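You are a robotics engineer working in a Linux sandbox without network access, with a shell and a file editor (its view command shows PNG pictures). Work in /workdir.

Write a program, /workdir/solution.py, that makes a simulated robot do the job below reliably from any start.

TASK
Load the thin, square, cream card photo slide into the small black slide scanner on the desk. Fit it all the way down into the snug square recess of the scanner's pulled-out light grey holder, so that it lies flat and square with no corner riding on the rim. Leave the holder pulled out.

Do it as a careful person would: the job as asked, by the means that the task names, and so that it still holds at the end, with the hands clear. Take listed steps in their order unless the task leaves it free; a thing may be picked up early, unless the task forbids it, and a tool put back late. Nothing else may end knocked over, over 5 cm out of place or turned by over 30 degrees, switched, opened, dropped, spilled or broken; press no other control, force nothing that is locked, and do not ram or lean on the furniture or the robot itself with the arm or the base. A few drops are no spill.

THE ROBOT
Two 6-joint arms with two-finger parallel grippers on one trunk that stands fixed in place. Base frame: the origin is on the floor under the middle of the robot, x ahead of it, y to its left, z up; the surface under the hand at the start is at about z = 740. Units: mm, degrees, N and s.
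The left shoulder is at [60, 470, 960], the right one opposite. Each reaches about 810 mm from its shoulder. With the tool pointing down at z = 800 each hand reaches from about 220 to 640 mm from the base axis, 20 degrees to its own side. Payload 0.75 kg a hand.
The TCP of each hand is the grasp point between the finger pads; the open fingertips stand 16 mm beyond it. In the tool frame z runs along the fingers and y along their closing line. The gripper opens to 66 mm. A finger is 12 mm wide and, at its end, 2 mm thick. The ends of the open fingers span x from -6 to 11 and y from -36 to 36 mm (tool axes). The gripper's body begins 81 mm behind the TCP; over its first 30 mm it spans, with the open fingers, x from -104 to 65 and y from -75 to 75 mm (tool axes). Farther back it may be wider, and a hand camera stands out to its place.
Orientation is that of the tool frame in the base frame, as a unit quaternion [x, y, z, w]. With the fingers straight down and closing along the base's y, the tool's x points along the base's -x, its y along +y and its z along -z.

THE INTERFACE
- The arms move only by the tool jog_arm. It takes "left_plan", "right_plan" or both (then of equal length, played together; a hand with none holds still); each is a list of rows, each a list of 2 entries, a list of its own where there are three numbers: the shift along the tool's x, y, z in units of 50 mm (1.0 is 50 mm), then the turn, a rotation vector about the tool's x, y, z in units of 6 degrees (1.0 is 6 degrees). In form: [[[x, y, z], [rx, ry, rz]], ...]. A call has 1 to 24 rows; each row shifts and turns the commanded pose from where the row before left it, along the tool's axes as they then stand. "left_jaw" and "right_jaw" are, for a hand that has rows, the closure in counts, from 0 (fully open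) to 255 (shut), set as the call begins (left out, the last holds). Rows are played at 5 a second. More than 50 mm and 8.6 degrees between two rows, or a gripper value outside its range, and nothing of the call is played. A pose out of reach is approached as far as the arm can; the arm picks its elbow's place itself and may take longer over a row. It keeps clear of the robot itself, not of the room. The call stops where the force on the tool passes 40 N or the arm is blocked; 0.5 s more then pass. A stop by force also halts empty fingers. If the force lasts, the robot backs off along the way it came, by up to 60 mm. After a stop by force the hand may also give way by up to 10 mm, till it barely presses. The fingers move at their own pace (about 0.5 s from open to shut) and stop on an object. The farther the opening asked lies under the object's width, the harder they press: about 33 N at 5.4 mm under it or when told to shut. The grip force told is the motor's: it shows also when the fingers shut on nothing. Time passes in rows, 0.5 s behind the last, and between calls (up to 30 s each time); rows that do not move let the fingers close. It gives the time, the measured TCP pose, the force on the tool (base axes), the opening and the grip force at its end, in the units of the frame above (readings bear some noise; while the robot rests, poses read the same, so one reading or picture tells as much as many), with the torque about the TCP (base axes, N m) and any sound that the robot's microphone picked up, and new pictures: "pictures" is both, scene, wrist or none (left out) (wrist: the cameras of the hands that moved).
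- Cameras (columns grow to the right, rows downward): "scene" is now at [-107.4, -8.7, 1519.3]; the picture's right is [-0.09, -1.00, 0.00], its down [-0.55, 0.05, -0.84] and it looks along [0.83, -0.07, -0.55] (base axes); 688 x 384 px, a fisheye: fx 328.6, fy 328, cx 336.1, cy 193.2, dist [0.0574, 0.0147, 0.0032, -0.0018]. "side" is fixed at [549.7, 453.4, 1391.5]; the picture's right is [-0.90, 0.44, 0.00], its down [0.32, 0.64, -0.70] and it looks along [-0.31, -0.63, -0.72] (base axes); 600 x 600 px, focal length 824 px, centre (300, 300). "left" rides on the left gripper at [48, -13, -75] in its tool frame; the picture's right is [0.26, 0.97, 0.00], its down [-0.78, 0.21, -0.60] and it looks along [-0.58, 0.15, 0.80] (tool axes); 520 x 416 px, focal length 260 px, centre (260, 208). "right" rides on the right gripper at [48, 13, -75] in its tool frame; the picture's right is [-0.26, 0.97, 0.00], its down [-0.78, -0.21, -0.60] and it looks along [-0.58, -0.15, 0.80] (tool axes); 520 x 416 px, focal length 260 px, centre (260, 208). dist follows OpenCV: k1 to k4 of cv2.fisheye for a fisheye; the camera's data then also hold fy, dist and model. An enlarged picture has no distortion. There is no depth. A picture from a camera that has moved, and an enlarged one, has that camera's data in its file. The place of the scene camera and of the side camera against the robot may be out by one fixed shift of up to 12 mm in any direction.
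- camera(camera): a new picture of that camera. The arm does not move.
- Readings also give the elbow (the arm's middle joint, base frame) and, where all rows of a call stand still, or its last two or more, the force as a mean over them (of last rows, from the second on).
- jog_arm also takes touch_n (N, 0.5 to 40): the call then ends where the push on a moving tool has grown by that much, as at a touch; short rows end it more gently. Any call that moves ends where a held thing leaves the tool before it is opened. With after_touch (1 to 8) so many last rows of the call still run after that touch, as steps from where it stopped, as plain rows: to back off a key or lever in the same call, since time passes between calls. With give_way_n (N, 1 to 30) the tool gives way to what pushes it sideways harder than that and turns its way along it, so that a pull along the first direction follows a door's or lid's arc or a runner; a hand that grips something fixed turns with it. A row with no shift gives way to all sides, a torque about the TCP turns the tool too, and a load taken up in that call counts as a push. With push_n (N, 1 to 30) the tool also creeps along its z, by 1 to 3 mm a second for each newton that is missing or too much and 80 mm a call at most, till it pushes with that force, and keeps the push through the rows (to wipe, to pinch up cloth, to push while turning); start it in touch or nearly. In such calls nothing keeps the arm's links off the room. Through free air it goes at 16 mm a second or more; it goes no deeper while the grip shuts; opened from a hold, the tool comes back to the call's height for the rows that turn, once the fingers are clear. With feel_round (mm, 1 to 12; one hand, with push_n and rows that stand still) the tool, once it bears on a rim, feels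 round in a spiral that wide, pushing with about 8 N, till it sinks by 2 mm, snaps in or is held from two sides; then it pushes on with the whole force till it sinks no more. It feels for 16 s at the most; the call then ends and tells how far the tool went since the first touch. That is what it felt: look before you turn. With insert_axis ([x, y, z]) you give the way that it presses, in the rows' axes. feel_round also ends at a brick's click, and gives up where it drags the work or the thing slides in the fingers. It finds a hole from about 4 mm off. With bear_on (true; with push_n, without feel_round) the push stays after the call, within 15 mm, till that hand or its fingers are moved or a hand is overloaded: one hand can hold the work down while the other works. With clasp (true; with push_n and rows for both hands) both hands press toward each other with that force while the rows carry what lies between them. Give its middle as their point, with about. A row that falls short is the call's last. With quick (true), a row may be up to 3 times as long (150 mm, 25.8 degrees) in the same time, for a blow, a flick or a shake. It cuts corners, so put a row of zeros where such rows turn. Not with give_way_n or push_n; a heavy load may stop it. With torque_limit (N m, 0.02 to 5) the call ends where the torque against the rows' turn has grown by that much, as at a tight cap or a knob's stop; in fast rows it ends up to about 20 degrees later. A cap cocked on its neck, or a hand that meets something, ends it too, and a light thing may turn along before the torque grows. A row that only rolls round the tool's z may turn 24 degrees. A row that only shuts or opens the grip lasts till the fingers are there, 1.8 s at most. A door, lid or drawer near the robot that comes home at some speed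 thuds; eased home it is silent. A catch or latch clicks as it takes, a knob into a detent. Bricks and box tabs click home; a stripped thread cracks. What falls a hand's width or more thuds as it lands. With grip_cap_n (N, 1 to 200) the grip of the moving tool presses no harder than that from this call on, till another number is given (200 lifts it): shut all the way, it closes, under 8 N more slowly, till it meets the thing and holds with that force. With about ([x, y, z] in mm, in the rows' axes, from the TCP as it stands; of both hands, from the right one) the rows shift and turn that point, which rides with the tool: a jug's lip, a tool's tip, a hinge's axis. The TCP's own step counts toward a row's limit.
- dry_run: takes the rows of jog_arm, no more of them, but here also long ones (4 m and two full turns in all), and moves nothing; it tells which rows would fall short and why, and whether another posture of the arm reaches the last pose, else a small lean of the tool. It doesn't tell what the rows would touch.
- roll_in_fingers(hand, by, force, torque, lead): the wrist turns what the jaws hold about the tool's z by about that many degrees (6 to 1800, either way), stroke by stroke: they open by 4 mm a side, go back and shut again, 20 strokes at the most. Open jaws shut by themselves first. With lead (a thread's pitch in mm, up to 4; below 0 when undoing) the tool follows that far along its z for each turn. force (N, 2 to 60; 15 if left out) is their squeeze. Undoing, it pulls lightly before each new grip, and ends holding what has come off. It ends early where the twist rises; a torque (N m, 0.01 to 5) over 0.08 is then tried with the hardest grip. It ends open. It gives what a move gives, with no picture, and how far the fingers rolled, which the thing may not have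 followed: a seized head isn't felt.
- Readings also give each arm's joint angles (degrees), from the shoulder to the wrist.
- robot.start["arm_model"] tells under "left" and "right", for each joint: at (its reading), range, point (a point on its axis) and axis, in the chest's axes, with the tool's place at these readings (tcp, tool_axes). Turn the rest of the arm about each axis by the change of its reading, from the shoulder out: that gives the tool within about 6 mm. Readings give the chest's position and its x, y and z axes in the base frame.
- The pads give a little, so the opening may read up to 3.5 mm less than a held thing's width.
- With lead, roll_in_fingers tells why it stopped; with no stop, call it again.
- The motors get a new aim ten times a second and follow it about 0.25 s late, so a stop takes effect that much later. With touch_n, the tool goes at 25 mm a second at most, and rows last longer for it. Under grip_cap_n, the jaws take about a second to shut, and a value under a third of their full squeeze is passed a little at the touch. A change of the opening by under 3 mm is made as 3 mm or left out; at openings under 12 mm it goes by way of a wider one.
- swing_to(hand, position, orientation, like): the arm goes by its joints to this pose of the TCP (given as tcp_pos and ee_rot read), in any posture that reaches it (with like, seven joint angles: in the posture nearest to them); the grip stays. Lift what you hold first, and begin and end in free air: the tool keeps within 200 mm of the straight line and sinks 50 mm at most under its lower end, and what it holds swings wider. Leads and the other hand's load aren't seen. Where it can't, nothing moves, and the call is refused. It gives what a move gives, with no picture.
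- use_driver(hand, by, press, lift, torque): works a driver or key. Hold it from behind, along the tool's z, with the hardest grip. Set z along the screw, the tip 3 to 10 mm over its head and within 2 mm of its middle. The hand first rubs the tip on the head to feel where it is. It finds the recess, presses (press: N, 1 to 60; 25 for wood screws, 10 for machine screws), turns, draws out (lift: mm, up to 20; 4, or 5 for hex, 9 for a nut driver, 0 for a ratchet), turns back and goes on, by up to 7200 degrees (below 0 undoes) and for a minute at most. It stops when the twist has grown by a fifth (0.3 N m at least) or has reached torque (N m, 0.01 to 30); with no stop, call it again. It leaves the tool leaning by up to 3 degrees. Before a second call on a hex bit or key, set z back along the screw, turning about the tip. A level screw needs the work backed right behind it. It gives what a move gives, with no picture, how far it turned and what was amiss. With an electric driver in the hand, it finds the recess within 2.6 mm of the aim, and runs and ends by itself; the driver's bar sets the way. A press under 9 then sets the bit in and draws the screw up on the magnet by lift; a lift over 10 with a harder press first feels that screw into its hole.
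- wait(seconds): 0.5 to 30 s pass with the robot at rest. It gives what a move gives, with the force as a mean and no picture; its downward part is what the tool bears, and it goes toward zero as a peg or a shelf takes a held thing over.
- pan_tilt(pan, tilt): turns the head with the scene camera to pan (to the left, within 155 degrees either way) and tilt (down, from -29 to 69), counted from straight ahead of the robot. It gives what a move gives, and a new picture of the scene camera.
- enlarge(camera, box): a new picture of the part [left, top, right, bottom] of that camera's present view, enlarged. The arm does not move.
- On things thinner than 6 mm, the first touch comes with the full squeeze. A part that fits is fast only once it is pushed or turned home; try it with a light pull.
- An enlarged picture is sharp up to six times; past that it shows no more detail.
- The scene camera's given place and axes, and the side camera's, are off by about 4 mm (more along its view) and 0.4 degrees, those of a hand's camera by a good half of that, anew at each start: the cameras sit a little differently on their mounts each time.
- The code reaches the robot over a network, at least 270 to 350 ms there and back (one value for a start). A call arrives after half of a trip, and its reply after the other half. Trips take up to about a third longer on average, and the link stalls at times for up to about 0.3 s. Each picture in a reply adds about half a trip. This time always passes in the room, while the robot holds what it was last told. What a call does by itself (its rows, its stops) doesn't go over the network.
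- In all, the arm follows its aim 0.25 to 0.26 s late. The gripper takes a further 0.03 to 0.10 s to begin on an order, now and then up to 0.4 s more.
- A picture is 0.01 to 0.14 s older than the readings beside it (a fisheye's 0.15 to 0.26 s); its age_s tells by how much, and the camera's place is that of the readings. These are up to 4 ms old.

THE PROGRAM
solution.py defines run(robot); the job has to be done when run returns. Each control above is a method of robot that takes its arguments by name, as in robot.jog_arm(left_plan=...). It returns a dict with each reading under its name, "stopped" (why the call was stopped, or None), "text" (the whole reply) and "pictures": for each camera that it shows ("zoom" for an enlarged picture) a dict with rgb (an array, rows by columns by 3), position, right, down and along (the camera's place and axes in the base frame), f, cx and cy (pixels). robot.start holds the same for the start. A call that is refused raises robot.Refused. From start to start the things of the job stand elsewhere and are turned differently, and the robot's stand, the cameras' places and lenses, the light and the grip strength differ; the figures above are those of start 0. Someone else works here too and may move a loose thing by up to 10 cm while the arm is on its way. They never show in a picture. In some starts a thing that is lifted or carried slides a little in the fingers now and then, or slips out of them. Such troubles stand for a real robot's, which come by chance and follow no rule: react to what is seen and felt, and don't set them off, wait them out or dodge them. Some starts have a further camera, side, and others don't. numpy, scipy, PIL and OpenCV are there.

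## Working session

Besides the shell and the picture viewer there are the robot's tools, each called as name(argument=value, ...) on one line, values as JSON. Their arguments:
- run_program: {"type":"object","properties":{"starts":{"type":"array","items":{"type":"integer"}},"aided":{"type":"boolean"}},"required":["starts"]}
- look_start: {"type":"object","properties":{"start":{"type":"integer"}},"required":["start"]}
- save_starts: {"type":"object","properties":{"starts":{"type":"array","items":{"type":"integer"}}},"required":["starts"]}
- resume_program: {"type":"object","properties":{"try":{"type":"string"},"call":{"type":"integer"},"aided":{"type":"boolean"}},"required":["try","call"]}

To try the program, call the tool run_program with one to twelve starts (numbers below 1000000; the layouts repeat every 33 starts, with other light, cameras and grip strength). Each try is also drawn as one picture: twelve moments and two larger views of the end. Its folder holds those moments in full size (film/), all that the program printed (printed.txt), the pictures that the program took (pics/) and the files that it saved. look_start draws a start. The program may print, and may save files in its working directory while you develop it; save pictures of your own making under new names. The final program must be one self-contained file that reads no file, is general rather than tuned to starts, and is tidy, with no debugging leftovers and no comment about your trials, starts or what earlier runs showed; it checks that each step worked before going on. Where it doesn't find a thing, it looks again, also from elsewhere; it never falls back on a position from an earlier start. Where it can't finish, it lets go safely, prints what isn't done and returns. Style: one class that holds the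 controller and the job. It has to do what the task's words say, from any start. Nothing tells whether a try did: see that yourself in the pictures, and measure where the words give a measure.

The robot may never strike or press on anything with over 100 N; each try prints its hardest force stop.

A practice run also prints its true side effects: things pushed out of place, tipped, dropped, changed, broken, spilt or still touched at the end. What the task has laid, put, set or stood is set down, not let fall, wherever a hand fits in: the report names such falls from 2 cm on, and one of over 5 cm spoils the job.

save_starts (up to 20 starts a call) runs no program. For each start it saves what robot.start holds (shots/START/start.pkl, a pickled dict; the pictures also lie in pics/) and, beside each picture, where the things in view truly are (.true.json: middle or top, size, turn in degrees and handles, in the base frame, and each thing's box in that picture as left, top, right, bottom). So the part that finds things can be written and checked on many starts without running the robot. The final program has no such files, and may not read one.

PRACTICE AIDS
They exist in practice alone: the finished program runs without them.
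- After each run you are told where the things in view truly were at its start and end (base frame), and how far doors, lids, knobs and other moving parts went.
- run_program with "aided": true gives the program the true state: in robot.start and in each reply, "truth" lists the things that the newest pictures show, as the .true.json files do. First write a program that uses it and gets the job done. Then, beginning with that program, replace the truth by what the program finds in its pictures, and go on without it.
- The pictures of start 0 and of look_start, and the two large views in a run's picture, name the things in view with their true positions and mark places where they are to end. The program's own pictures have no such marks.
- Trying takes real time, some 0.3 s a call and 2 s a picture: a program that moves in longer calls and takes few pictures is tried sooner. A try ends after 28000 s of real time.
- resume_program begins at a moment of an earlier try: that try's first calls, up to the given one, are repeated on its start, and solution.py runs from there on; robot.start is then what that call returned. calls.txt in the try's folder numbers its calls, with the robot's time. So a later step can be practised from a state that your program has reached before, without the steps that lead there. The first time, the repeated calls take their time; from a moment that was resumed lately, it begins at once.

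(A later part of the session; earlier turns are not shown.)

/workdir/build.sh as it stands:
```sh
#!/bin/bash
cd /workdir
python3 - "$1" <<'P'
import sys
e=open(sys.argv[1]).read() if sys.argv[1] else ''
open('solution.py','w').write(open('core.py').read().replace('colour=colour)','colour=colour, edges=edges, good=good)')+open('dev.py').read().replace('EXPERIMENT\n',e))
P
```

run_program(starts=[211,212,213,214,215,216,217,218,219,220,221])

```text
start 211: the program ran to its end; ended at 117 s after 74 calls; force stops 0; side effects: none; picture: runs/042_start211/film.png
truly, at the start (base frame, mm): beach slide middle [473.0, -81.0, 741.0], turned -167.0 degrees; slide scanner holder well top [480.0, 100.0, 762.0], turned -90.0 degrees; slide scanner power button middle [570.0, 130.0, 851.0], slid to -0.0 (shut 0.0, open 3.0); slide scanner holder middle [462.0, 100.0, 764.0], slid to 85.0 (shut 0.0, open 85.0); slide scanner scan button middle [570.0, 70.0, 851.0], slid to -0.0 (shut 0.0, open 3.0); slide scanner middle [575.0, 100.0, 795.0], turned -90.0 degrees; wireless memory key middle [596.0, 300.0, 747.0], turned -90.0 degrees
truly, at the end (base frame, mm): beach slide middle [480.0, 99.0, 765.0], turned 180.0 degrees; slide scanner holder well top [480.0, 100.0, 762.0], turned -90.0 degrees; wireless memory key middle [596.0, 300.0, 747.0], turned -90.0 degrees; slide scanner power button middle [570.0, 130.0, 851.0], slid to -0.0 (shut 0.0, open 3.0); slide scanner holder middle [462.0, 100.0, 764.0], slid to 85.0 (shut 0.0, open 85.0); slide scanner scan button middle [570.0, 70.0, 851.0], slid to -0.0 (shut 0.0, open 3.0); slide scanner middle [575.0, 100.0, 795.0], turned -90.0 degrees
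truly, parts that move: slide scanner power button slides from 0 (shut) to 3 (open) mm: -0 at the start, -0 to -0 on the way, -0 at the end; slide scanner holder slides from 0 (shut) to 85 (open) mm: 85 at the start, 85 to 85 on the way, 85 at the end; slide scanner scan button slides from 0 (shut) to 3 (open) mm: -0 at the start, -0 to -0 on the way, -0 at the end
The slide lies flat and square in the recess.

start 212: the program ran to its end; ended at 108 s after 68 calls; force stops 0; side effects: none; picture: runs/042_start212/film.png
truly, at the start (base frame, mm): beach slide middle [402.0, -23.0, 741.0], turned 131.0 degrees; slide scanner holder well top [430.0, 50.0, 762.0], turned -90.0 degrees; slide scanner power button middle [520.0, 80.0, 851.0], slid to -0.0 (shut 0.0, open 3.0); slide scanner scan button middle [520.0, 20.0, 851.0], slid to -0.0 (shut 0.0, open 3.0); slide scanner holder middle [412.0, 50.0, 764.0], slid to 85.0 (shut 0.0, open 85.0); slide scanner middle [525.0, 50.0, 795.0], turned -90.0 degrees; wireless memory key middle [446.0, 250.0, 747.0], turned -90.0 degrees; slide scanner cord middle [661.0, 142.0, 784.0]
truly, at the end (base frame, mm): beach slide middle [430.0, 50.0, 765.0], turned -180.0 degrees; slide scanner holder well top [430.0, 50.0, 762.0], turned -90.0 degrees; wireless memory key middle [446.0, 250.0, 747.0], turned -90.0 degrees; slide scanner power button middle [520.0, 80.0, 851.0], slid to -0.0 (shut 0.0, open 3.0); slide scanner holder middle [412.0, 50.0, 764.0], slid to 85.0 (shut 0.0, open 85.0); slide scanner middle [525.0, 50.0, 795.0], turned -90.0 degrees; slide scanner scan button middle [520.0, 20.0, 851.0], slid to -0.0 (shut 0.0, open 3.0); slide scanner cord middle [661.0, 142.0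, 784.0]
truly, parts that move: slide scanner power button slides from 0 (shut) to 3 (open) mm: -0 at the start, -0 to -0 on the way, -0 at the end; slide scanner scan button slides from 0 (shut) to 3 (open) mm: -0 at the start, -0 to -0 on the way, -0 at the end; slide scanner holder slides from 0 (shut) to 85 (open) mm: 85 at the start, 85 to 85 on the way, 85 at the end
Trouble: the slide is no longer where it was
The slide lies flat and square in the recess.

start 213: the program ran to its end; ended at 102 s after 62 calls; force stops 0; side effects: none; picture: runs/042_start213/film.png
truly, at the start (base frame, mm): beach slide middle [358.0, -208.0, 741.0], turned 57.0 degrees; slide scanner holder well top [430.0, 50.0, 762.0], turned -90.0 degrees; slide scanner power button middle [520.0, 80.0, 851.0], slid to -0.0 (shut 0.0, open 3.0); slide scanner scan button middle [520.0, 20.0, 851.0], slid to -0.0 (shut 0.0, open 3.0); slide scanner holder middle [412.0, 50.0, 764.0], slid to 85.0 (shut 0.0, open 85.0); wireless memory key middle [380.0, 128.0, 747.0], turned -90.0 degrees; slide scanner middle [525.0, 50.0, 795.0], turned -90.0 degrees; slide scanner cord middle [661.0, 141.0, 784.0]
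truly, at the end (base frame, mm): beach slide middle [431.0, 50.0, 765.0], turned 90.0 degrees; slide scanner holder well top [431.0, 50.0, 762.0], turned -90.0 degrees; wireless memory key middle [380.0, 128.0, 747.0], turned -90.0 degrees; slide scanner power button middle [520.0, 80.0, 851.0], slid to -0.0 (shut 0.0, open 3.0); slide scanner holder middle [413.0, 50.0, 764.0], slid to 83.7 (shut 0.0, open 85.0); slide scanner scan button middle [520.0, 20.0, 851.0], slid to -0.0 (shut 0.0, open 3.0); slide scanner middle [525.0, 50.0, 795.0], turned -90.0 degrees; slide scanner cord middle [660.0, 142.0, 784.0]
truly, parts that move: slide scanner power button slides from 0 (shut) to 3 (open) mm: -0 at the start, -0 to -0 on the way, -0 at the end; slide scanner scan button slides from 0 (shut) to 3 (open) mm: -0 at the start, -0 to -0 on the way, -0 at the end; slide scanner holder slides from 0 (shut) to 85 (open) mm: 85 at the start, 83.7 to 85 on the way, 83.7 at the end
The slide lies flat and square in the recess.

start 214: the program ran to its end; ended at 308 s after 164 calls; force stops 0; side effects: none; picture: runs/042_start214/film.png
truly, at the start (base frame, mm): beach slide middle [355.0, -39.0, 741.0], turned -55.0 degrees; slide scanner holder well top [430.0, 50.0, 762.0], turned -90.0 degrees; slide scanner power button middle [520.0, 80.0, 851.0], slid to -0.0 (shut 0.0, open 3.0); slide scanner scan button middle [520.0, 20.0, 851.0], slid to -0.0 (shut 0.0, open 3.0); slide scanner holder middle [412.0, 50.0, 764.0], slid to 85.0 (shut 0.0, open 85.0); slide scanner middle [525.0, 50.0, 795.0], turned -90.0 degrees; wireless memory key middle [380.0, 327.0, 747.0], turned -90.0 degrees; slide scanner cord middle [661.0, 141.0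, 784.0]; slide scanner plug middle [720.0, 200.0, 753.0], turned -90.0 degrees
truly, at the end (base frame, mm): beach slide middle [429.0, 52.0, 765.0], turned -1.0 degrees; slide scanner holder well top [429.0, 52.0, 762.0], turned -91.0 degrees; wireless memory key middle [380.0, 327.0, 747.0], turned -90.0 degrees; slide scanner power button middle [520.0, 80.0, 851.0], slid to -0.0 (shut 0.0, open 3.0); slide scanner holder middle [411.0, 52.0, 764.0], slid to 85.0 (shut 0.0, open 85.0); slide scanner middle [524.0, 50.0, 795.0], turned -91.0 degrees; slide scanner scan button middle [519.0, 20.0, 851.0], slid to -0.0 (shut 0.0, open 3.0); slide scanner cord middle [660.0, 141.0, 784.0]
truly, parts that move: slide scanner power button slides from 0 (shut) to 3 (open) mm: -0 at the start, -0 to -0 on the way, -0 at the end; slide scanner scan button slides from 0 (shut) to 3 (open) mm: -0 at the start, -0 to -0 on the way, -0 at the end; slide scanner holder slides from 0 (shut) to 85 (open) mm: 85 at the start, 13.6 to 85 on the way, 85 at the end
Trouble: the slide is no longer where it was
The slide lies flat and square in the recess.

start 215: the program ran to its end; ended at 79 s after 47 calls; force stops 0; side effects: none; picture: runs/042_start215/film.png
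truly, at the start (base frame, mm): beach slide middle [256.0, 57.0, 741.0], turned 118.0 degrees; slide scanner holder well top [269.0, 339.0, 762.0], turned -45.0 degrees; slide scanner scan button middle [354.0, 382.0, 851.0], slid to -0.0 (shut 0.0, open 3.0); slide scanner power button middle [311.0, 424.0, 851.0], slid to -0.0 (shut 0.0, open 3.0); slide scanner middle [336.0, 407.0, 795.0], turned -45.0 degrees; slide scanner holder middle [256.0, 327.0, 764.0], slid to 85.0 (shut 0.0, open 85.0); slide scanner cord middle [367.0, 567.0, 784.0]; slide scanner plug middle [368.0, 651.0, 753.0], turned -45.0 degrees
truly, at the end (base frame, mm): beach slide middle [268.0, 340.0, 765.0], turned 135.0 degrees; slide scanner holder well top [269.0, 339.0, 762.0], turned -45.0 degrees; slide scanner scan button middle [354.0, 382.0, 851.0], slid to -0.0 (shut 0.0, open 3.0); slide scanner power button middle [311.0, 424.0, 851.0], slid to -0.0 (shut 0.0, open 3.0); slide scanner middle [336.0, 407.0, 795.0], turned -45.0 degrees; slide scanner holder middle [256.0, 327.0, 764.0], slid to 85.0 (shut 0.0, open 85.0); slide scanner cord middle [367.0, 567.0, 784.0]; slide scanner plug middle [368.0, 651.0, 753.0], turned -45.0 degrees
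truly, parts that move: slide scanner scan button slides from 0 (shut) to 3 (open) mm: -0 at the start, -0 to -0 on the way, -0 at the end; slide scanner power button slides from 0 (shut) to 3 (open) mm: -0 at the start, -0 to -0 on the way, -0 at the end; slide scanner holder slides from 0 (shut) to 85 (open) mm: 85 at the start, 85 to 85 on the way, 85 at the end
Trouble: the slide is no longer where it was
The slide lies flat and square in the recess.

start 216: the program ran to its end; ended at 110 s after 66 calls; force stops 0; side effects: none; picture: runs/042_start216/film.png
truly, at the start (base frame, mm): beach slide middle [287.0, -208.0, 741.0], turned 96.0 degrees; slide scanner holder well top [430.0, 50.0, 762.0], turned -90.0 degrees; slide scanner scan button middle [520.0, 20.0, 851.0], slid to -0.0 (shut 0.0, open 3.0); slide scanner power button middle [520.0, 80.0, 851.0], slid to -0.0 (shut 0.0, open 3.0); slide scanner holder middle [412.0, 50.0, 764.0], slid to 85.0 (shut 0.0, open 85.0); wireless memory key middle [380.0, 100.0, 747.0], turned -90.0 degrees; slide scanner middle [525.0, 50.0, 795.0], turned -90.0 degrees; slide scanner cord middle [661.0, 141.0, 784.0]
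truly, at the end (base frame, mm): beach slide middle [430.0, 49.0, 765.0], turned 90.0 degrees; slide scanner holder well top [430.0, 50.0, 762.0], turned -90.0 degrees; slide scanner power button middle [520.0, 80.0, 851.0], slid to -0.0 (shut 0.0, open 3.0); wireless memory key middle [380.0, 100.0, 747.0], turned -90.0 degrees; slide scanner holder middle [412.0, 50.0, 764.0], slid to 85.0 (shut 0.0, open 85.0); slide scanner scan button middle [520.0, 20.0, 851.0], slid to -0.0 (shut 0.0, open 3.0); slide scanner middle [525.0, 50.0, 795.0], turned -90.0 degrees; slide scanner cord middle [661.0, 141.0, 784.0]
truly, parts that move: slide scanner scan button slides from 0 (shut) to 3 (open) mm: -0 at the start, -0 to -0 on the way, -0 at the end; slide scanner power button slides from 0 (shut) to 3 (open) mm: -0 at the start, -0 to -0 on the way, -0 at the end; slide scanner holder slides from 0 (shut) to 85 (open) mm: 85 at the start, 85 to 85 on the way, 85 at the end
The slide lies flat and square in the recess.

start 217: the program ran to its end; ended at 107 s after 68 calls; force stops 0; side effects: none; picture: runs/042_start217/film.png
truly, at the start (base frame, mm): beach slide middle [455.0, -200.0, 741.0], turned -49.0 degrees; slide scanner holder well top [430.0, 50.0, 762.0], turned -90.0 degrees; slide scanner power button middle [520.0, 80.0, 851.0], slid to -0.0 (shut 0.0, open 3.0); slide scanner holder middle [412.0, 50.0, 764.0], slid to 85.0 (shut 0.0, open 85.0); slide scanner scan button middle [520.0, 20.0, 851.0], slid to -0.0 (shut 0.0, open 3.0); slide scanner middle [525.0, 50.0, 795.0], turned -90.0 degrees; wireless memory key middle [474.0, 250.0, 747.0], turned -90.0 degrees; slide scanner cord middle [661.0, 141.0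, 784.0]
truly, at the end (base frame, mm): beach slide middle [429.0, 52.0, 765.0], turned -90.0 degrees; slide scanner holder well top [430.0, 52.0, 762.0], turned -91.0 degrees; wireless memory key middle [474.0, 250.0, 747.0], turned -90.0 degrees; slide scanner power button middle [520.0, 81.0, 851.0], slid to -0.0 (shut 0.0, open 3.0); slide scanner holder middle [412.0, 52.0, 764.0], slid to 84.6 (shut 0.0, open 85.0); slide scanner scan button middle [519.0, 21.0, 851.0], slid to -0.0 (shut 0.0, open 3.0); slide scanner middle [525.0, 51.0, 795.0], turned -91.0 degrees; slide scanner cord middle [661.0, 141.0, 784.0]
truly, parts that move: slide scanner power button slides from 0 (shut) to 3 (open) mm: -0 at the start, -0 to -0 on the way, -0 at the end; slide scanner holder slides from 0 (shut) to 85 (open) mm: 85 at the start, 84.6 to 85 on the way, 84.6 at the end; slide scanner scan button slides from 0 (shut) to 3 (open) mm: -0 at the start, -0 to -0 on the way, -0 at the end
The slide lies flat and square in the recess.

start 218: the program ran to its end; ended at 119 s after 74 calls; force stops 0; side effects: none; picture: runs/042_start218/film.png
truly, at the start (base frame, mm): beach slide middle [291.0, -119.0, 741.0], turned 92.0 degrees; slide scanner holder well top [430.0, 100.0, 762.0], turned -90.0 degrees; slide scanner power button middle [520.0, 130.0, 851.0], slid to -0.0 (shut 0.0, open 3.0); slide scanner scan button middle [520.0, 70.0, 851.0], slid to -0.0 (shut 0.0, open 3.0); slide scanner holder middle [412.0, 100.0, 764.0], slid to 85.0 (shut 0.0, open 85.0); slide scanner middle [525.0, 100.0, 795.0], turned -90.0 degrees; wireless memory key middle [380.0, 333.0, 747.0], turned -90.0 degrees; slide scanner cord middle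 [661.0, 192.0, 784.0]
truly, at the end (base frame, mm): beach slide middle [429.0, 100.0, 765.0], turned 90.0 degrees; slide scanner holder well top [430.0, 100.0, 762.0], turned -90.0 degrees; wireless memory key middle [380.0, 333.0, 747.0], turned -90.0 degrees; slide scanner power button middle [520.0, 130.0, 851.0], slid to -0.0 (shut 0.0, open 3.0); slide scanner holder middle [412.0, 100.0, 764.0], slid to 85.0 (shut 0.0, open 85.0); slide scanner scan button middle [520.0, 70.0, 851.0], slid to -0.0 (shut 0.0, open 3.0); slide scanner middle [525.0, 100.0, 795.0], turned -90.0 degrees; slide scanner cord middle [661.0, 192.0, 784.0]
truly, parts that move: slide scanner power button slides from 0 (shut) to 3 (open) mm: -0 at the start, -0 to -0 on the way, -0 at the end; slide scanner scan button slides from 0 (shut) to 3 (open) mm: -0 at the start, -0 to -0 on the way, -0 at the end; slide scanner holder slides from 0 (shut) to 85 (open) mm: 85 at the start, 85 to 85 on the way, 85 at the end
The slide lies flat and square in the recess.

start 219: the program ran to its end; ended at 106 s after 62 calls; force stops 0; side effects: none; picture: runs/042_start219/film.png
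truly, at the start (base frame, mm): beach slide middle [443.0, -92.0, 741.0], turned 158.0 degrees; slide scanner holder well top [430.0, 50.0, 762.0], turned -90.0 degrees; slide scanner power button middle [520.0, 80.0, 851.0], slid to -0.0 (shut 0.0, open 3.0); slide scanner scan button middle [520.0, 20.0, 851.0], slid to -0.0 (shut 0.0, open 3.0); slide scanner holder middle [412.0, 50.0, 764.0], slid to 85.0 (shut 0.0, open 85.0); slide scanner middle [525.0, 50.0, 795.0], turned -90.0 degrees; wireless memory key middle [579.0, 250.0, 747.0], turned -90.0 degrees; slide scanner cord middle [661.0, 141.0, 784.0]
truly, at the end (base frame, mm): beach slide middle [430.0, 51.0, 765.0], turned 180.0 degrees; slide scanner holder well top [430.0, 50.0, 762.0], turned -90.0 degrees; wireless memory key middle [579.0, 250.0, 747.0], turned -90.0 degrees; slide scanner power button middle [520.0, 80.0, 851.0], slid to -0.0 (shut 0.0, open 3.0); slide scanner holder middle [412.0, 50.0, 764.0], slid to 84.3 (shut 0.0, open 85.0); slide scanner middle [525.0, 50.0, 795.0], turned -90.0 degrees; slide scanner scan button middle [520.0, 20.0, 851.0], slid to -0.0 (shut 0.0, open 3.0); slide scanner cord middle [661.0, 141.0, 784.0]
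truly, parts that move: slide scanner power button slides from 0 (shut) to 3 (open) mm: -0 at the start, -0 to -0 on the way, -0 at the end; slide scanner scan button slides from 0 (shut) to 3 (open) mm: -0 at the start, -0 to -0 on the way, -0 at the end; slide scanner holder slides from 0 (shut) to 85 (open) mm: 85 at the start, 84.3 to 85 on the way, 84.3 at the end
The slide lies flat and square in the recess.

start 220: the program ran to its end; ended at 160 s after 90 calls; force stops 0; side effects: none; picture: runs/042_start220/film.png
truly, at the start (base frame, mm): beach slide middle [435.0, -272.0, 741.0], turned -32.0 degrees; slide scanner holder well top [430.0, 50.0, 762.0], turned -90.0 degrees; slide scanner power button middle [520.0, 80.0, 851.0], slid to -0.0 (shut 0.0, open 3.0); slide scanner scan button middle [520.0, 20.0, 851.0], slid to -0.0 (shut 0.0, open 3.0); slide scanner holder middle [412.0, 50.0, 764.0], slid to 85.0 (shut 0.0, open 85.0); slide scanner middle [525.0, 50.0, 795.0], turned -90.0 degrees; wireless memory key middle [380.0, 210.0, 747.0], turned -90.0 degrees; slide scanner cord middle [661.0, 142.0, 784.0]
truly, at the end (base frame, mm): beach slide middle [428.0, 49.0, 765.0], turned 0.0 degrees; slide scanner holder well top [430.0, 50.0, 762.0], turned -90.0 degrees; wireless memory key middle [380.0, 210.0, 747.0], turned -90.0 degrees; slide scanner power button middle [520.0, 80.0, 851.0], slid to -0.0 (shut 0.0, open 3.0); slide scanner holder middle [412.0, 50.0, 764.0], slid to 85.0 (shut 0.0, open 85.0); slide scanner middle [525.0, 50.0, 795.0], turned -90.0 degrees; slide scanner scan button middle [520.0, 20.0, 851.0], slid to -0.0 (shut 0.0, open 3.0); slide scanner cord middle [661.0, 142.0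, 784.0]
truly, parts that move: slide scanner power button slides from 0 (shut) to 3 (open) mm: -0 at the start, -0 to -0 on the way, -0 at the end; slide scanner scan button slides from 0 (shut) to 3 (open) mm: -0 at the start, -0 to -0 on the way, -0 at the end; slide scanner holder slides from 0 (shut) to 85 (open) mm: 85 at the start, 85 to 85 on the way, 85 at the end
Trouble: the slide is no longer where it was
Trouble: stopped in row 6 (right hand): the held thing left the tool; the commanded pose is now the measured one
Trouble: stopped in row 5 (left hand): the held thing left the tool; the commanded pose is now the measured one
The slide lies flat and square in the recess.

start 221: the program ran to its end; ended at 119 s after 74 calls; force stops 0; side effects: none; picture: runs/042_start221/film.png
truly, at the start (base frame, mm): beach slide middle [509.0, -175.0, 741.0], turned 152.0 degrees; slide scanner holder well top [430.0, 50.0, 762.0], turned -90.0 degrees; slide scanner power button middle [520.0, 80.0, 851.0], slid to -0.0 (shut 0.0, open 3.0); slide scanner scan button middle [520.0, 20.0, 851.0], slid to -0.0 (shut 0.0, open 3.0); slide scanner holder middle [412.0, 50.0, 764.0], slid to 85.0 (shut 0.0, open 85.0); slide scanner middle [525.0, 50.0, 795.0], turned -90.0 degrees; wireless memory key middle [528.0, 250.0, 747.0], turned -90.0 degrees; slide scanner cord middle [661.0, 141.0, 784.0]
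truly, at the end (base frame, mm): beach slide middle [430.0, 50.0, 765.0], turned 180.0 degrees; slide scanner holder well top [431.0, 51.0, 762.0], turned -90.0 degrees; wireless memory key middle [528.0, 250.0, 747.0], turned -90.0 degrees; slide scanner power button middle [520.0, 80.0, 851.0], slid to -0.0 (shut 0.0, open 3.0); slide scanner holder middle [413.0, 51.0, 764.0], slid to 83.9 (shut 0.0, open 85.0); slide scanner scan button middle [520.0, 20.0, 851.0], slid to -0.0 (shut 0.0, open 3.0); slide scanner middle [525.0, 50.0, 795.0], turned -90.0 degrees; slide scanner cord middle [660.0, 141.0, 784.0]
truly, parts that move: slide scanner power button slides from 0 (shut) to 3 (open) mm: -0 at the start, -0 to -0 on the way, -0 at the end; slide scanner scan button slides from 0 (shut) to 3 (open) mm: -0 at the start, -0 to -0 on the way, -0 at the end; slide scanner holder slides from 0 (shut) to 85 (open) mm: 85 at the start, 83.7 to 85 on the way, 83.9 at the end
The slide lies flat and square in the recess.
```

run_program(starts=[222,223,224,225,226,227,228,229,230,231,232])

```text
start 222: the program ran to its end; ended at 117 s after 74 calls; force stops 0; side effects: none; picture: runs/043_start222/film.png
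truly, at the start (base frame, mm): beach slide middle [430.0, -36.0, 741.0], turned 157.0 degrees; slide scanner holder well top [480.0, 50.0, 762.0], turned -90.0 degrees; slide scanner scan button middle [570.0, 20.0, 851.0], slid to -0.0 (shut 0.0, open 3.0); slide scanner holder middle [462.0, 50.0, 764.0], slid to 85.0 (shut 0.0, open 85.0); slide scanner power button middle [570.0, 80.0, 851.0], slid to -0.0 (shut 0.0, open 3.0); slide scanner middle [575.0, 50.0, 795.0], turned -90.0 degrees; wireless memory key middle [342.0, 250.0, 747.0], turned -90.0 degrees
truly, at the end (base frame, mm): beach slide middle [486.0, 49.0, 765.0], turned 90.0 degrees; slide scanner holder well top [485.0, 50.0, 762.0], turned -90.0 degrees; wireless memory key middle [342.0, 250.0, 747.0], turned -90.0 degrees; slide scanner power button middle [570.0, 80.0, 851.0], slid to -0.0 (shut 0.0, open 3.0); slide scanner holder middle [466.0, 50.0, 764.0], slid to 80.4 (shut 0.0, open 85.0); slide scanner scan button middle [570.0, 20.0, 851.0], slid to -0.0 (shut 0.0, open 3.0); slide scanner middle [575.0, 50.0, 795.0], turned -90.0 degrees
truly, parts that move: slide scanner scan button slides from 0 (shut) to 3 (open) mm: -0 at the start, -0 to -0 on the way, -0 at the end; slide scanner holder slides from 0 (shut) to 85 (open) mm: 85 at the start, 80.4 to 85 on the way, 80.4 at the end; slide scanner power button slides from 0 (shut) to 3 (open) mm: -0 at the start, -0 to -0 on the way, -0 at the end
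The slide lies flat and square in the recess.

start 223: the program ran to its end; ended at 148 s after 93 calls; force stops 0; side effects: none; picture: runs/043_start223/film.png
truly, at the start (base frame, mm): beach slide middle [558.0, -131.0, 741.0], turned 44.0 degrees; slide scanner holder well top [480.0, 50.0, 762.0], turned -90.0 degrees; slide scanner power button middle [570.0, 80.0, 851.0], slid to -0.0 (shut 0.0, open 3.0); slide scanner holder middle [462.0, 50.0, 764.0], slid to 85.0 (shut 0.0, open 85.0); slide scanner scan button middle [570.0, 20.0, 851.0], slid to -0.0 (shut 0.0, open 3.0); slide scanner middle [575.0, 50.0, 795.0], turned -90.0 degrees; wireless memory key middle [467.0, 250.0, 747.0], turned -90.0 degrees; slide scanner cord middle [711.0, 141.0, 784.0]
truly, at the end (base frame, mm): beach slide middle [480.0, 50.0, 765.0], turned 0.0 degrees; slide scanner holder well top [480.0, 50.0, 762.0], turned -90.0 degrees; wireless memory key middle [467.0, 250.0, 747.0], turned -90.0 degrees; slide scanner power button middle [570.0, 80.0, 851.0], slid to -0.0 (shut 0.0, open 3.0); slide scanner holder middle [462.0, 50.0, 764.0], slid to 85.0 (shut 0.0, open 85.0); slide scanner scan button middle [570.0, 20.0, 851.0], slid to -0.0 (shut 0.0, open 3.0); slide scanner middle [575.0, 50.0, 795.0], turned -90.0 degrees
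truly, parts that move: slide scanner power button slides from 0 (shut) to 3 (open) mm: -0 at the start, -0 to -0 on the way, -0 at the end; slide scanner holder slides from 0 (shut) to 85 (open) mm: 85 at the start, 85 to 85 on the way, 85 at the end; slide scanner scan button slides from 0 (shut) to 3 (open) mm: -0 at the start, -0 to -0 on the way, -0 at the end
Trouble: stopped in row 10 (right hand): the held thing left the tool; the commanded pose is now the measured one
The slide lies flat and square in the recess.

start 224: the program ran to its end; ended at 487 s after 246 calls; force stops 0; side effects: none; picture: runs/043_start224/film.png
truly, at the start (base frame, mm): beach slide middle [416.0, -76.0, 741.0], turned -28.0 degrees; slide scanner holder well top [430.0, 50.0, 762.0], turned -90.0 degrees; slide scanner power button middle [520.0, 80.0, 851.0], slid to -0.0 (shut 0.0, open 3.0); slide scanner scan button middle [520.0, 20.0, 851.0], slid to -0.0 (shut 0.0, open 3.0); slide scanner holder middle [412.0, 50.0, 764.0], slid to 85.0 (shut 0.0, open 85.0); wireless memory key middle [380.0, 177.0, 747.0], turned -90.0 degrees; slide scanner middle [525.0, 50.0, 795.0], turned -90.0 degrees; slide scanner cord middle [661.0, 141.0, 784.0]
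truly, at the end (base frame, mm): beach slide middle [429.0, 51.0, 765.0], turned -90.0 degrees; slide scanner holder well top [429.0, 51.0, 762.0], turned -90.0 degrees; wireless memory key middle [380.0, 177.0, 747.0], turned -90.0 degrees; slide scanner power button middle [519.0, 80.0, 851.0], slid to -0.0 (shut 0.0, open 3.0); slide scanner holder middle [411.0, 51.0, 764.0], slid to 85.0 (shut 0.0, open 85.0); slide scanner scan button middle [519.0, 20.0, 851.0], slid to -0.0 (shut 0.0, open 3.0); slide scanner middle [524.0, 50.0, 795.0], turned -90.0 degrees; slide scanner cord middle [660.0, 141.0, 784.0]
truly, parts that move: slide scanner power button slides from 0 (shut) to 3 (open) mm: -0 at the start, -0 to -0 on the way, -0 at the end; slide scanner scan button slides from 0 (shut) to 3 (open) mm: -0 at the start, -0 to -0 on the way, -0 at the end; slide scanner holder slides from 0 (shut) to 85 (open) mm: 85 at the start, 85 to 85 on the way, 85 at the end
Trouble: the slide is no longer where it was
Trouble: stopped in row 8 (left hand): the held thing left the tool; the commanded pose is now the measured one
Trouble: stopped in row 12 (left hand): the held thing left the tool; the commanded pose is now the measured one
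Trouble: stopped in row 4 (left hand): the held thing left the tool; the commanded pose is now the measured one
The slide lies flat and square in the recess.

start 225: the program ran to its end; ended at 185 s after 97 calls; force stops 0; side effects: none; picture: runs/043_start225/film.png
truly, at the start (base frame, mm): beach slide middle [229.0, 51.0, 741.0], turned -91.0 degrees; slide scanner holder well top [269.0, 339.0, 762.0], turned -45.0 degrees; slide scanner power button middle [311.0, 424.0, 851.0], slid to -0.0 (shut 0.0, open 3.0); slide scanner scan button middle [354.0, 382.0, 851.0], slid to -0.0 (shut 0.0, open 3.0); slide scanner middle [336.0, 407.0, 795.0], turned -45.0 degrees; slide scanner cord middle [367.0, 567.0, 784.0]; slide scanner holder middle [256.0, 327.0, 764.0], slid to 85.0 (shut 0.0, open 85.0); slide scanner plug middle [368.0, 651.0, 753.0], turned -45.0 degrees
truly, at the end (base frame, mm): beach slide middle [270.0, 340.0, 765.0], turned -45.0 degrees; slide scanner holder well top [269.0, 339.0, 762.0], turned -45.0 degrees; slide scanner scan button middle [354.0, 382.0, 851.0], slid to -0.0 (shut 0.0, open 3.0); slide scanner power button middle [311.0, 424.0, 851.0], slid to -0.0 (shut 0.0, open 3.0); slide scanner middle [336.0, 407.0, 795.0], turned -45.0 degrees; slide scanner holder middle [256.0, 327.0, 764.0], slid to 85.0 (shut 0.0, open 85.0); slide scanner cord middle [367.0, 567.0, 784.0]; slide scanner plug middle [368.0, 651.0, 753.0], turned -45.0 degrees
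truly, parts that move: slide scanner power button slides from 0 (shut) to 3 (open) mm: -0 at the start, -0 to -0 on the way, -0 at the end; slide scanner scan button slides from 0 (shut) to 3 (open) mm: -0 at the start, -0 to -0 on the way, -0 at the end; slide scanner holder slides from 0 (shut) to 85 (open) mm: 85 at the start, 85 to 85 on the way, 85 at the end
Trouble: stopped in row 10 (left hand): the held thing left the tool; the commanded pose is now the measured one
The slide lies flat and square in the recess.

start 226: the program ran to its end; ended at 165 s after 99 calls; force stops 0; side effects: none; picture: runs/043_start226/film.png
truly, at the start (base frame, mm): beach slide middle [304.0, -133.0, 741.0], turned 89.0 degrees; slide scanner holder well top [430.0, 50.0, 762.0], turned -90.0 degrees; slide scanner scan button middle [520.0, 20.0, 851.0], slid to -0.0 (shut 0.0, open 3.0); slide scanner power button middle [520.0, 80.0, 851.0], slid to -0.0 (shut 0.0, open 3.0); slide scanner holder middle [412.0, 50.0, 764.0], slid to 85.0 (shut 0.0, open 85.0); slide scanner middle [525.0, 50.0, 795.0], turned -90.0 degrees; wireless memory key middle [380.0, 329.0, 747.0], turned -90.0 degrees
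truly, at the end (base frame, mm): beach slide middle [431.0, 50.0, 765.0], turned 90.0 degrees; slide scanner holder well top [430.0, 50.0, 762.0], turned -90.0 degrees; wireless memory key middle [380.0, 329.0, 747.0], turned -90.0 degrees; slide scanner power button middle [520.0, 80.0, 851.0], slid to -0.0 (shut 0.0, open 3.0); slide scanner holder middle [412.0, 50.0, 764.0], slid to 85.0 (shut 0.0, open 85.0); slide scanner scan button middle [520.0, 20.0, 851.0], slid to -0.0 (shut 0.0, open 3.0); slide scanner middle [525.0, 50.0, 795.0], turned -90.0 degrees; slide scanner cord middle [661.0, 141.0, 784.0]
truly, parts that move: slide scanner scan button slides from 0 (shut) to 3 (open) mm: -0 at the start, -0 to -0 on the way, -0 at the end; slide scanner power button slides from 0 (shut) to 3 (open) mm: -0 at the start, -0 to -0 on the way, -0 at the end; slide scanner holder slides from 0 (shut) to 85 (open) mm: 85 at the start, 85 to 85 on the way, 85 at the end
Trouble: stopped in row 7 (left hand): the held thing left the tool; the commanded pose is now the measured one
Trouble: stopped in row 4 (left hand): the held thing left the tool; the commanded pose is now the measured one
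The slide lies flat and square in the recess.

start 227: the program ran to its end; ended at 76 s after 47 calls; force stops 0; side effects: none; picture: runs/043_start227/film.png
truly, at the start (base frame, mm): beach slide middle [384.0, -10.0, 741.0], turned -34.0 degrees; slide scanner holder well top [530.0, 50.0, 762.0], turned -90.0 degrees; wireless memory key middle [414.0, 250.0, 747.0], turned -90.0 degrees; slide scanner holder middle [512.0, 50.0, 764.0], slid to 85.0 (shut 0.0, open 85.0); slide scanner power button middle [620.0, 80.0, 851.0], slid to -0.0 (shut 0.0, open 3.0); slide scanner scan button middle [620.0, 20.0, 851.0], slid to -0.0 (shut 0.0, open 3.0); slide scanner middle [625.0, 50.0, 795.0], turned -90.0 degrees
truly, at the end (base frame, mm): beach slide middle [531.0, 50.0, 765.0], turned 0.0 degrees; slide scanner holder well top [530.0, 50.0, 762.0], turned -90.0 degrees; wireless memory key middle [414.0, 250.0, 747.0], turned -90.0 degrees; slide scanner holder middle [512.0, 50.0, 764.0], slid to 85.0 (shut 0.0, open 85.0)
truly, parts that move: slide scanner holder slides from 0 (shut) to 85 (open) mm: 85 at the start, 85 to 85 on the way, 85 at the end; slide scanner power button slides from 0 (shut) to 3 (open) mm: -0 at the start, -0 to -0 on the way, -0 at the end; slide scanner scan button slides from 0 (shut) to 3 (open) mm: -0 at the start, -0 to -0 on the way, -0 at the end
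Trouble: the slide is no longer where it was
The slide lies flat and square in the recess.

start 228: the program ran to its end; ended at 131 s after 85 calls; force stops 0; side effects: none; picture: runs/043_start228/film.png
truly, at the start (base frame, mm): beach slide middle [392.0, -176.0, 741.0], turned 152.0 degrees; slide scanner holder well top [430.0, 50.0, 762.0], turned -90.0 degrees; slide scanner power button middle [520.0, 80.0, 851.0], slid to -0.0 (shut 0.0, open 3.0); slide scanner scan button middle [520.0, 20.0, 851.0], slid to -0.0 (shut 0.0, open 3.0); slide scanner holder middle [412.0, 50.0, 764.0], slid to 85.0 (shut 0.0, open 85.0); slide scanner middle [525.0, 50.0, 795.0], turned -90.0 degrees; wireless memory key middle [380.0, 187.0, 747.0], turned -90.0 degrees; slide scanner cord middle [661.0, 141.0, 784.0]
truly, at the end (base frame, mm): beach slide middle [429.0, 52.0, 765.0], turned 180.0 degrees; slide scanner holder well top [430.0, 52.0, 762.0], turned -91.0 degrees; wireless memory key middle [380.0, 187.0, 747.0], turned -90.0 degrees; slide scanner power button middle [520.0, 80.0, 851.0], slid to -0.0 (shut 0.0, open 3.0); slide scanner holder middle [412.0, 52.0, 764.0], slid to 85.0 (shut 0.0, open 85.0); slide scanner scan button middle [520.0, 20.0, 851.0], slid to -0.0 (shut 0.0, open 3.0); slide scanner middle [525.0, 50.0, 795.0], turned -91.0 degrees; slide scanner cord middle [661.0, 141.0, 784.0]
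truly, parts that move: slide scanner power button slides from 0 (shut) to 3 (open) mm: -0 at the start, -0 to -0 on the way, -0 at the end; slide scanner scan button slides from 0 (shut) to 3 (open) mm: -0 at the start, -0 to -0 on the way, -0 at the end; slide scanner holder slides from 0 (shut) to 85 (open) mm: 85 at the start, 85 to 85 on the way, 85 at the end
Trouble: the slide is no longer where it was
The slide lies flat and square in the recess.

start 229: the program ran to its end; ended at 178 s after 107 calls; force stops 0; side effects: none; picture: runs/043_start229/film.png
truly, at the start (base frame, mm): beach slide middle [583.0, -224.0, 741.0], turned 72.0 degrees; slide scanner holder well top [430.0, 50.0, 762.0], turned -90.0 degrees; slide scanner power button middle [520.0, 80.0, 851.0], slid to -0.0 (shut 0.0, open 3.0); slide scanner scan button middle [520.0, 20.0, 851.0], slid to -0.0 (shut 0.0, open 3.0); slide scanner holder middle [412.0, 50.0, 764.0], slid to 85.0 (shut 0.0, open 85.0); slide scanner middle [525.0, 50.0, 795.0], turned -90.0 degrees; wireless memory key middle [539.0, 250.0, 747.0], turned -90.0 degrees
truly, at the end (base frame, mm): beach slide middle [432.0, 50.0, 765.0], turned 90.0 degrees; slide scanner holder well top [431.0, 50.0, 762.0], turned -90.0 degrees; wireless memory key middle [539.0, 250.0, 747.0], turned -90.0 degrees; slide scanner power button middle [520.0, 80.0, 851.0], slid to -0.0 (shut 0.0, open 3.0); slide scanner holder middle [413.0, 50.0, 764.0], slid to 83.8 (shut 0.0, open 85.0); slide scanner middle [525.0, 50.0, 795.0], turned -90.0 degrees; slide scanner scan button middle [520.0, 20.0, 851.0], slid to -0.0 (shut 0.0, open 3.0); slide scanner cord middle [661.0, 142.0, 784.0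]
truly, parts that move: slide scanner power button slides from 0 (shut) to 3 (open) mm: -0 at the start, -0 to -0 on the way, -0 at the end; slide scanner scan button slides from 0 (shut) to 3 (open) mm: -0 at the start, -0 to -0 on the way, -0 at the end; slide scanner holder slides from 0 (shut) to 85 (open) mm: 85 at the start, 83.8 to 85 on the way, 83.8 at the end
Trouble: stopped in row 4 (left hand): the held thing left the tool; the commanded pose is now the measured one
The slide lies flat and square in the recess.

start 230: the program ran to its end; ended at 107 s after 66 calls; force stops 0; side effects: none; picture: runs/043_start230/film.png
truly, at the start (base frame, mm): beach slide middle [401.0, -162.0, 741.0], turned -98.0 degrees; slide scanner holder well top [430.0, 50.0, 762.0], turned -90.0 degrees; slide scanner scan button middle [520.0, 20.0, 851.0], slid to -0.0 (shut 0.0, open 3.0); slide scanner power button middle [520.0, 80.0, 851.0], slid to -0.0 (shut 0.0, open 3.0); slide scanner holder middle [412.0, 50.0, 764.0], slid to 85.0 (shut 0.0, open 85.0); slide scanner middle [525.0, 50.0, 795.0], turned -90.0 degrees; wireless memory key middle [380.0, 312.0, 747.0], turned -90.0 degrees
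truly, at the end (base frame, mm): beach slide middle [431.0, 51.0, 765.0], turned -90.0 degrees; slide scanner holder well top [430.0, 50.0, 762.0], turned -90.0 degrees; wireless memory key middle [380.0, 312.0, 747.0], turned -90.0 degrees; slide scanner power button middle [520.0, 80.0, 851.0], slid to -0.0 (shut 0.0, open 3.0); slide scanner holder middle [412.0, 50.0, 764.0], slid to 85.0 (shut 0.0, open 85.0); slide scanner scan button middle [520.0, 20.0, 851.0], slid to -0.0 (shut 0.0, open 3.0); slide scanner middle [525.0, 50.0, 795.0], turned -90.0 degrees; slide scanner cord middle [661.0, 141.0, 784.0]
truly, parts that move: slide scanner scan button slides from 0 (shut) to 3 (open) mm: -0 at the start, -0 to -0 on the way, -0 at the end; slide scanner power button slides from 0 (shut) to 3 (open) mm: -0 at the start, -0 to -0 on the way, -0 at the end; slide scanner holder slides from 0 (shut) to 85 (open) mm: 85 at the start, 85 to 85 on the way, 85 at the end
The slide lies flat and square in the recess.

start 231: the program ran to its end; ended at 152 s after 86 calls; force stops 0; side effects: none; picture: runs/043_start231/film.png
truly, at the start (base frame, mm): beach slide middle [343.0, -118.0, 741.0], turned 150.0 degrees; slide scanner holder well top [480.0, 100.0, 762.0], turned -90.0 degrees; slide scanner power button middle [570.0, 130.0, 851.0], slid to -0.0 (shut 0.0, open 3.0); slide scanner scan button middle [570.0, 70.0, 851.0], slid to -0.0 (shut 0.0, open 3.0); slide scanner holder middle [462.0, 100.0, 764.0], slid to 85.0 (shut 0.0, open 85.0); wireless memory key middle [430.0, 218.0, 747.0], turned -90.0 degrees; slide scanner middle [575.0, 100.0, 795.0], turned -90.0 degrees
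truly, at the end (base frame, mm): beach slide middle [481.0, 100.0, 765.0], turned -180.0 degrees; slide scanner holder well top [480.0, 100.0, 762.0], turned -90.0 degrees; wireless memory key middle [430.0, 218.0, 747.0], turned -90.0 degrees; slide scanner power button middle [570.0, 130.0, 851.0], slid to -0.0 (shut 0.0, open 3.0); slide scanner holder middle [462.0, 100.0, 764.0], slid to 85.0 (shut 0.0, open 85.0); slide scanner scan button middle [570.0, 70.0, 851.0], slid to -0.0 (shut 0.0, open 3.0); slide scanner middle [575.0, 100.0, 795.0], turned -90.0 degrees
truly, parts that move: slide scanner power button slides from 0 (shut) to 3 (open) mm: -0 at the start, -0 to -0 on the way, -0 at the end; slide scanner scan button slides from 0 (shut) to 3 (open) mm: -0 at the start, -0 to -0 on the way, -0 at the end; slide scanner holder slides from 0 (shut) to 85 (open) mm: 85 at the start, 85 to 85 on the way, 85 at the end
Trouble: the slide is no longer where it was
Trouble: the fingers did not close on the slide's edges
The slide lies flat and square in the recess.

start 232: the program ran to its end; ended at 128 s after 77 calls; force stops 0; side effects: none; picture: runs/043_start232/film.png
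truly, at the start (base frame, mm): beach slide middle [461.0, -54.0, 741.0], turned 169.0 degrees; slide scanner holder well top [480.0, 100.0, 762.0], turned -90.0 degrees; slide scanner scan button middle [570.0, 70.0, 851.0], slid to -0.0 (shut 0.0, open 3.0); wireless memory key middle [354.0, 300.0, 747.0], turned -90.0 degrees; slide scanner power button middle [570.0, 130.0, 851.0], slid to -0.0 (shut 0.0, open 3.0); slide scanner holder middle [462.0, 100.0, 764.0], slid to 85.0 (shut 0.0, open 85.0); slide scanner middle [575.0, 100.0, 795.0], turned -90.0 degrees
truly, at the end (base frame, mm): beach slide middle [483.0, 100.0, 765.0], turned -180.0 degrees; slide scanner holder well top [481.0, 100.0, 762.0], turned -90.0 degrees; wireless memory key middle [354.0, 300.0, 747.0], turned -90.0 degrees; slide scanner power button middle [570.0, 130.0, 851.0], slid to -0.0 (shut 0.0, open 3.0); slide scanner holder middle [463.0, 100.0, 764.0], slid to 84.2 (shut 0.0, open 85.0); slide scanner scan button middle [570.0, 70.0, 851.0], slid to -0.0 (shut 0.0, open 3.0); slide scanner middle [575.0, 100.0, 795.0], turned -90.0 degrees
truly, parts that move: slide scanner scan button slides from 0 (shut) to 3 (open) mm: -0 at the start, -0 to -0 on the way, -0 at the end; slide scanner power button slides from 0 (shut) to 3 (open) mm: -0 at the start, -0 to -0 on the way, -0 at the end; slide scanner holder slides from 0 (shut) to 85 (open) mm: 85 at the start, 84.2 to 85 on the way, 84.2 at the end
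Trouble: the slide is no longer where it was
The slide lies flat and square in the recess.
```

View /workdir/runs/043_start224/film.png

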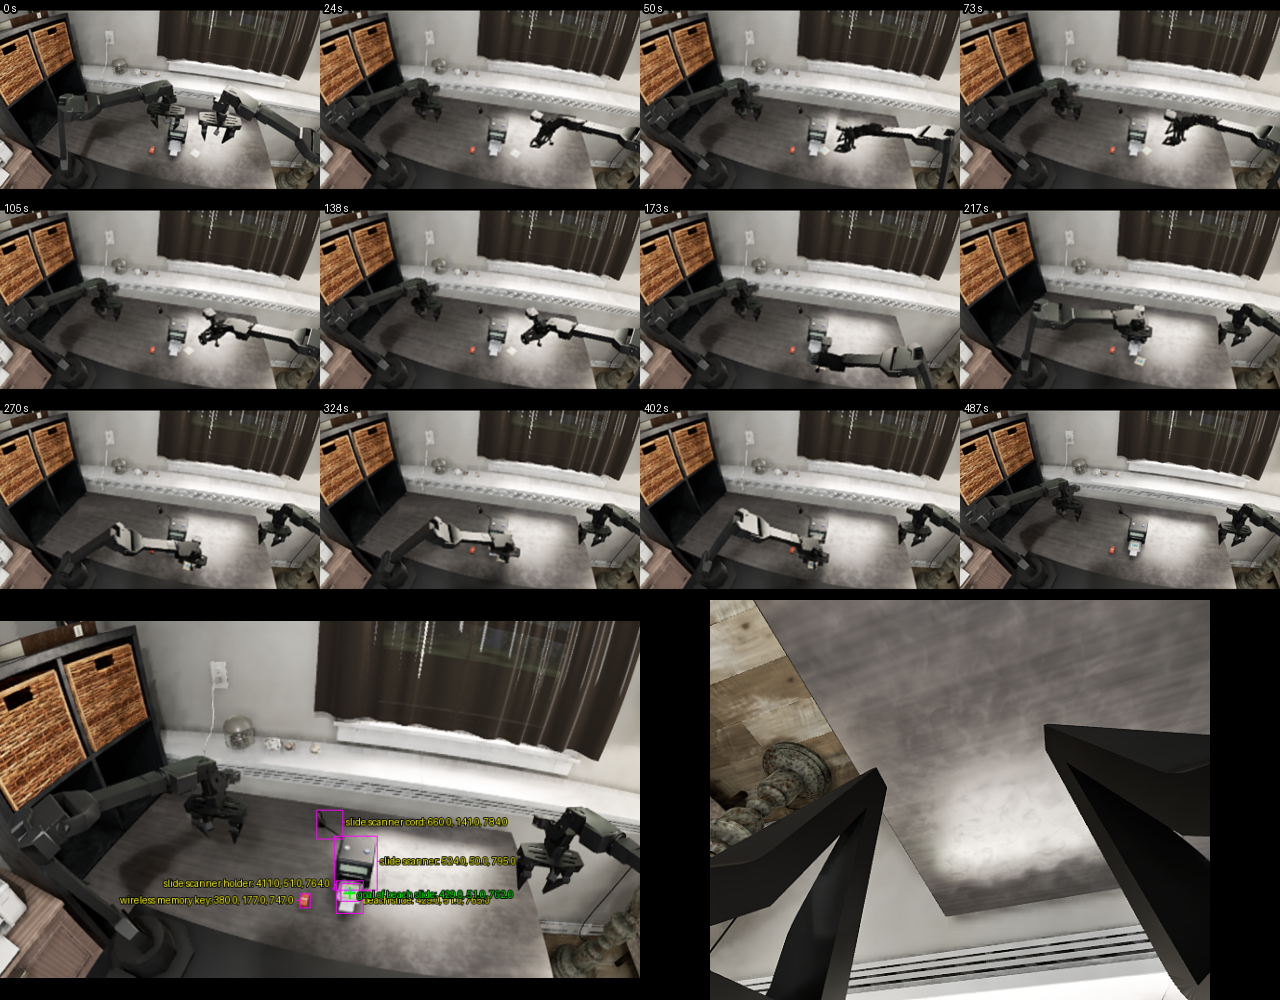

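```bash
cd /workdir && cp solution.py final_v1.py && ./build.sh
```

```text
(no output)
```

run_program(starts=[222,224,231], aided=true)

```text
start 222: the program ran to its end; ended at 105 s after 63 calls; force stops 0; side effects: none; picture: runs/044_start222/film.png
truly, at the start (base frame, mm): beach slide middle [430.0, -36.0, 741.0], turned 157.0 degrees; slide scanner holder well top [480.0, 50.0, 762.0], turned -90.0 degrees; slide scanner scan button middle [570.0, 20.0, 851.0], slid to -0.0 (shut 0.0, open 3.0); slide scanner holder middle [462.0, 50.0, 764.0], slid to 85.0 (shut 0.0, open 85.0); slide scanner power button middle [570.0, 80.0, 851.0], slid to -0.0 (shut 0.0, open 3.0); slide scanner middle [575.0, 50.0, 795.0], turned -90.0 degrees; wireless memory key middle [342.0, 250.0, 747.0], turned -90.0 degrees
truly, at the end (base frame, mm): beach slide middle [480.0, 50.0, 765.0], turned 90.0 degrees; slide scanner holder well top [480.0, 50.0, 762.0], turned -90.0 degrees; wireless memory key middle [342.0, 250.0, 747.0], turned -90.0 degrees; slide scanner power button middle [570.0, 80.0, 851.0], slid to -0.0 (shut 0.0, open 3.0); slide scanner holder middle [462.0, 50.0, 764.0], slid to 85.0 (shut 0.0, open 85.0); slide scanner scan button middle [570.0, 20.0, 851.0], slid to -0.0 (shut 0.0, open 3.0); slide scanner middle [575.0, 50.0, 795.0], turned -90.0 degrees
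truly, parts that move: slide scanner scan button slides from 0 (shut) to 3 (open) mm: -0 at the start, -0 to -0 on the way, -0 at the end; slide scanner holder slides from 0 (shut) to 85 (open) mm: 85 at the start, 85 to 85 on the way, 85 at the end; slide scanner power button slides from 0 (shut) to 3 (open) mm: -0 at the start, -0 to -0 on the way, -0 at the end
The slide lies flat and square in the recess.

start 224: the program ran to its end; ended at 130 s after 71 calls; force stops 0; side effects: none; picture: runs/044_start224/film.png
truly, at the start (base frame, mm): beach slide middle [416.0, -76.0, 741.0], turned -28.0 degrees; slide scanner holder well top [430.0, 50.0, 762.0], turned -90.0 degrees; slide scanner power button middle [520.0, 80.0, 851.0], slid to -0.0 (shut 0.0, open 3.0); slide scanner scan button middle [520.0, 20.0, 851.0], slid to -0.0 (shut 0.0, open 3.0); slide scanner holder middle [412.0, 50.0, 764.0], slid to 85.0 (shut 0.0, open 85.0); wireless memory key middle [380.0, 177.0, 747.0], turned -90.0 degrees; slide scanner middle [525.0, 50.0, 795.0], turned -90.0 degrees; slide scanner cord middle [661.0, 141.0, 784.0]
truly, at the end (base frame, mm): beach slide middle [430.0, 50.0, 765.0], turned 90.0 degrees; slide scanner holder well top [430.0, 50.0, 762.0], turned -90.0 degrees; wireless memory key middle [380.0, 177.0, 747.0], turned -90.0 degrees; slide scanner power button middle [520.0, 80.0, 851.0], slid to -0.0 (shut 0.0, open 3.0); slide scanner holder middle [412.0, 50.0, 764.0], slid to 85.0 (shut 0.0, open 85.0); slide scanner scan button middle [520.0, 20.0, 851.0], slid to -0.0 (shut 0.0, open 3.0); slide scanner middle [525.0, 50.0, 795.0], turned -90.0 degrees; slide scanner cord middle [661.0, 141.0,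 784.0]
truly, parts that move: slide scanner power button slides from 0 (shut) to 3 (open) mm: -0 at the start, -0 to -0 on the way, -0 at the end; slide scanner scan button slides from 0 (shut) to 3 (open) mm: -0 at the start, -0 to -0 on the way, -0 at the end; slide scanner holder slides from 0 (shut) to 85 (open) mm: 85 at the start, 85 to 85 on the way, 85 at the end
Trouble: the slide is no longer where it was
The slide lies flat and square in the recess.

start 231: the program ran to its end; ended at 113 s after 68 calls; force stops 0; side effects: none; picture: runs/044_start231/film.png
truly, at the start (base frame, mm): beach slide middle [343.0, -118.0, 741.0], turned 150.0 degrees; slide scanner holder well top [480.0, 100.0, 762.0], turned -90.0 degrees; slide scanner power button middle [570.0, 130.0, 851.0], slid to -0.0 (shut 0.0, open 3.0); slide scanner scan button middle [570.0, 70.0, 851.0], slid to -0.0 (shut 0.0, open 3.0); slide scanner holder middle [462.0, 100.0, 764.0], slid to 85.0 (shut 0.0, open 85.0); wireless memory key middle [430.0, 218.0, 747.0], turned -90.0 degrees; slide scanner middle [575.0, 100.0, 795.0], turned -90.0 degrees
truly, at the end (base frame, mm): beach slide middle [480.0, 100.0, 765.0], turned 180.0 degrees; slide scanner holder well top [480.0, 100.0, 762.0], turned -90.0 degrees; wireless memory key middle [430.0, 218.0, 747.0], turned -90.0 degrees; slide scanner power button middle [570.0, 130.0, 851.0], slid to -0.0 (shut 0.0, open 3.0); slide scanner holder middle [462.0, 100.0, 764.0], slid to 85.0 (shut 0.0, open 85.0); slide scanner scan button middle [570.0, 70.0, 851.0], slid to -0.0 (shut 0.0, open 3.0); slide scanner middle [575.0, 100.0, 795.0], turned -90.0 degrees
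truly, parts that move: slide scanner power button slides from 0 (shut) to 3 (open) mm: -0 at the start, -0 to -0 on the way, -0 at the end; slide scanner scan button slides from 0 (shut) to 3 (open) mm: -0 at the start, -0 to -0 on the way, -0 at the end; slide scanner holder slides from 0 (shut) to 85 (open) mm: 85 at the start, 85 to 85 on the way, 85 at the end
The slide lies flat and square in the recess.
```

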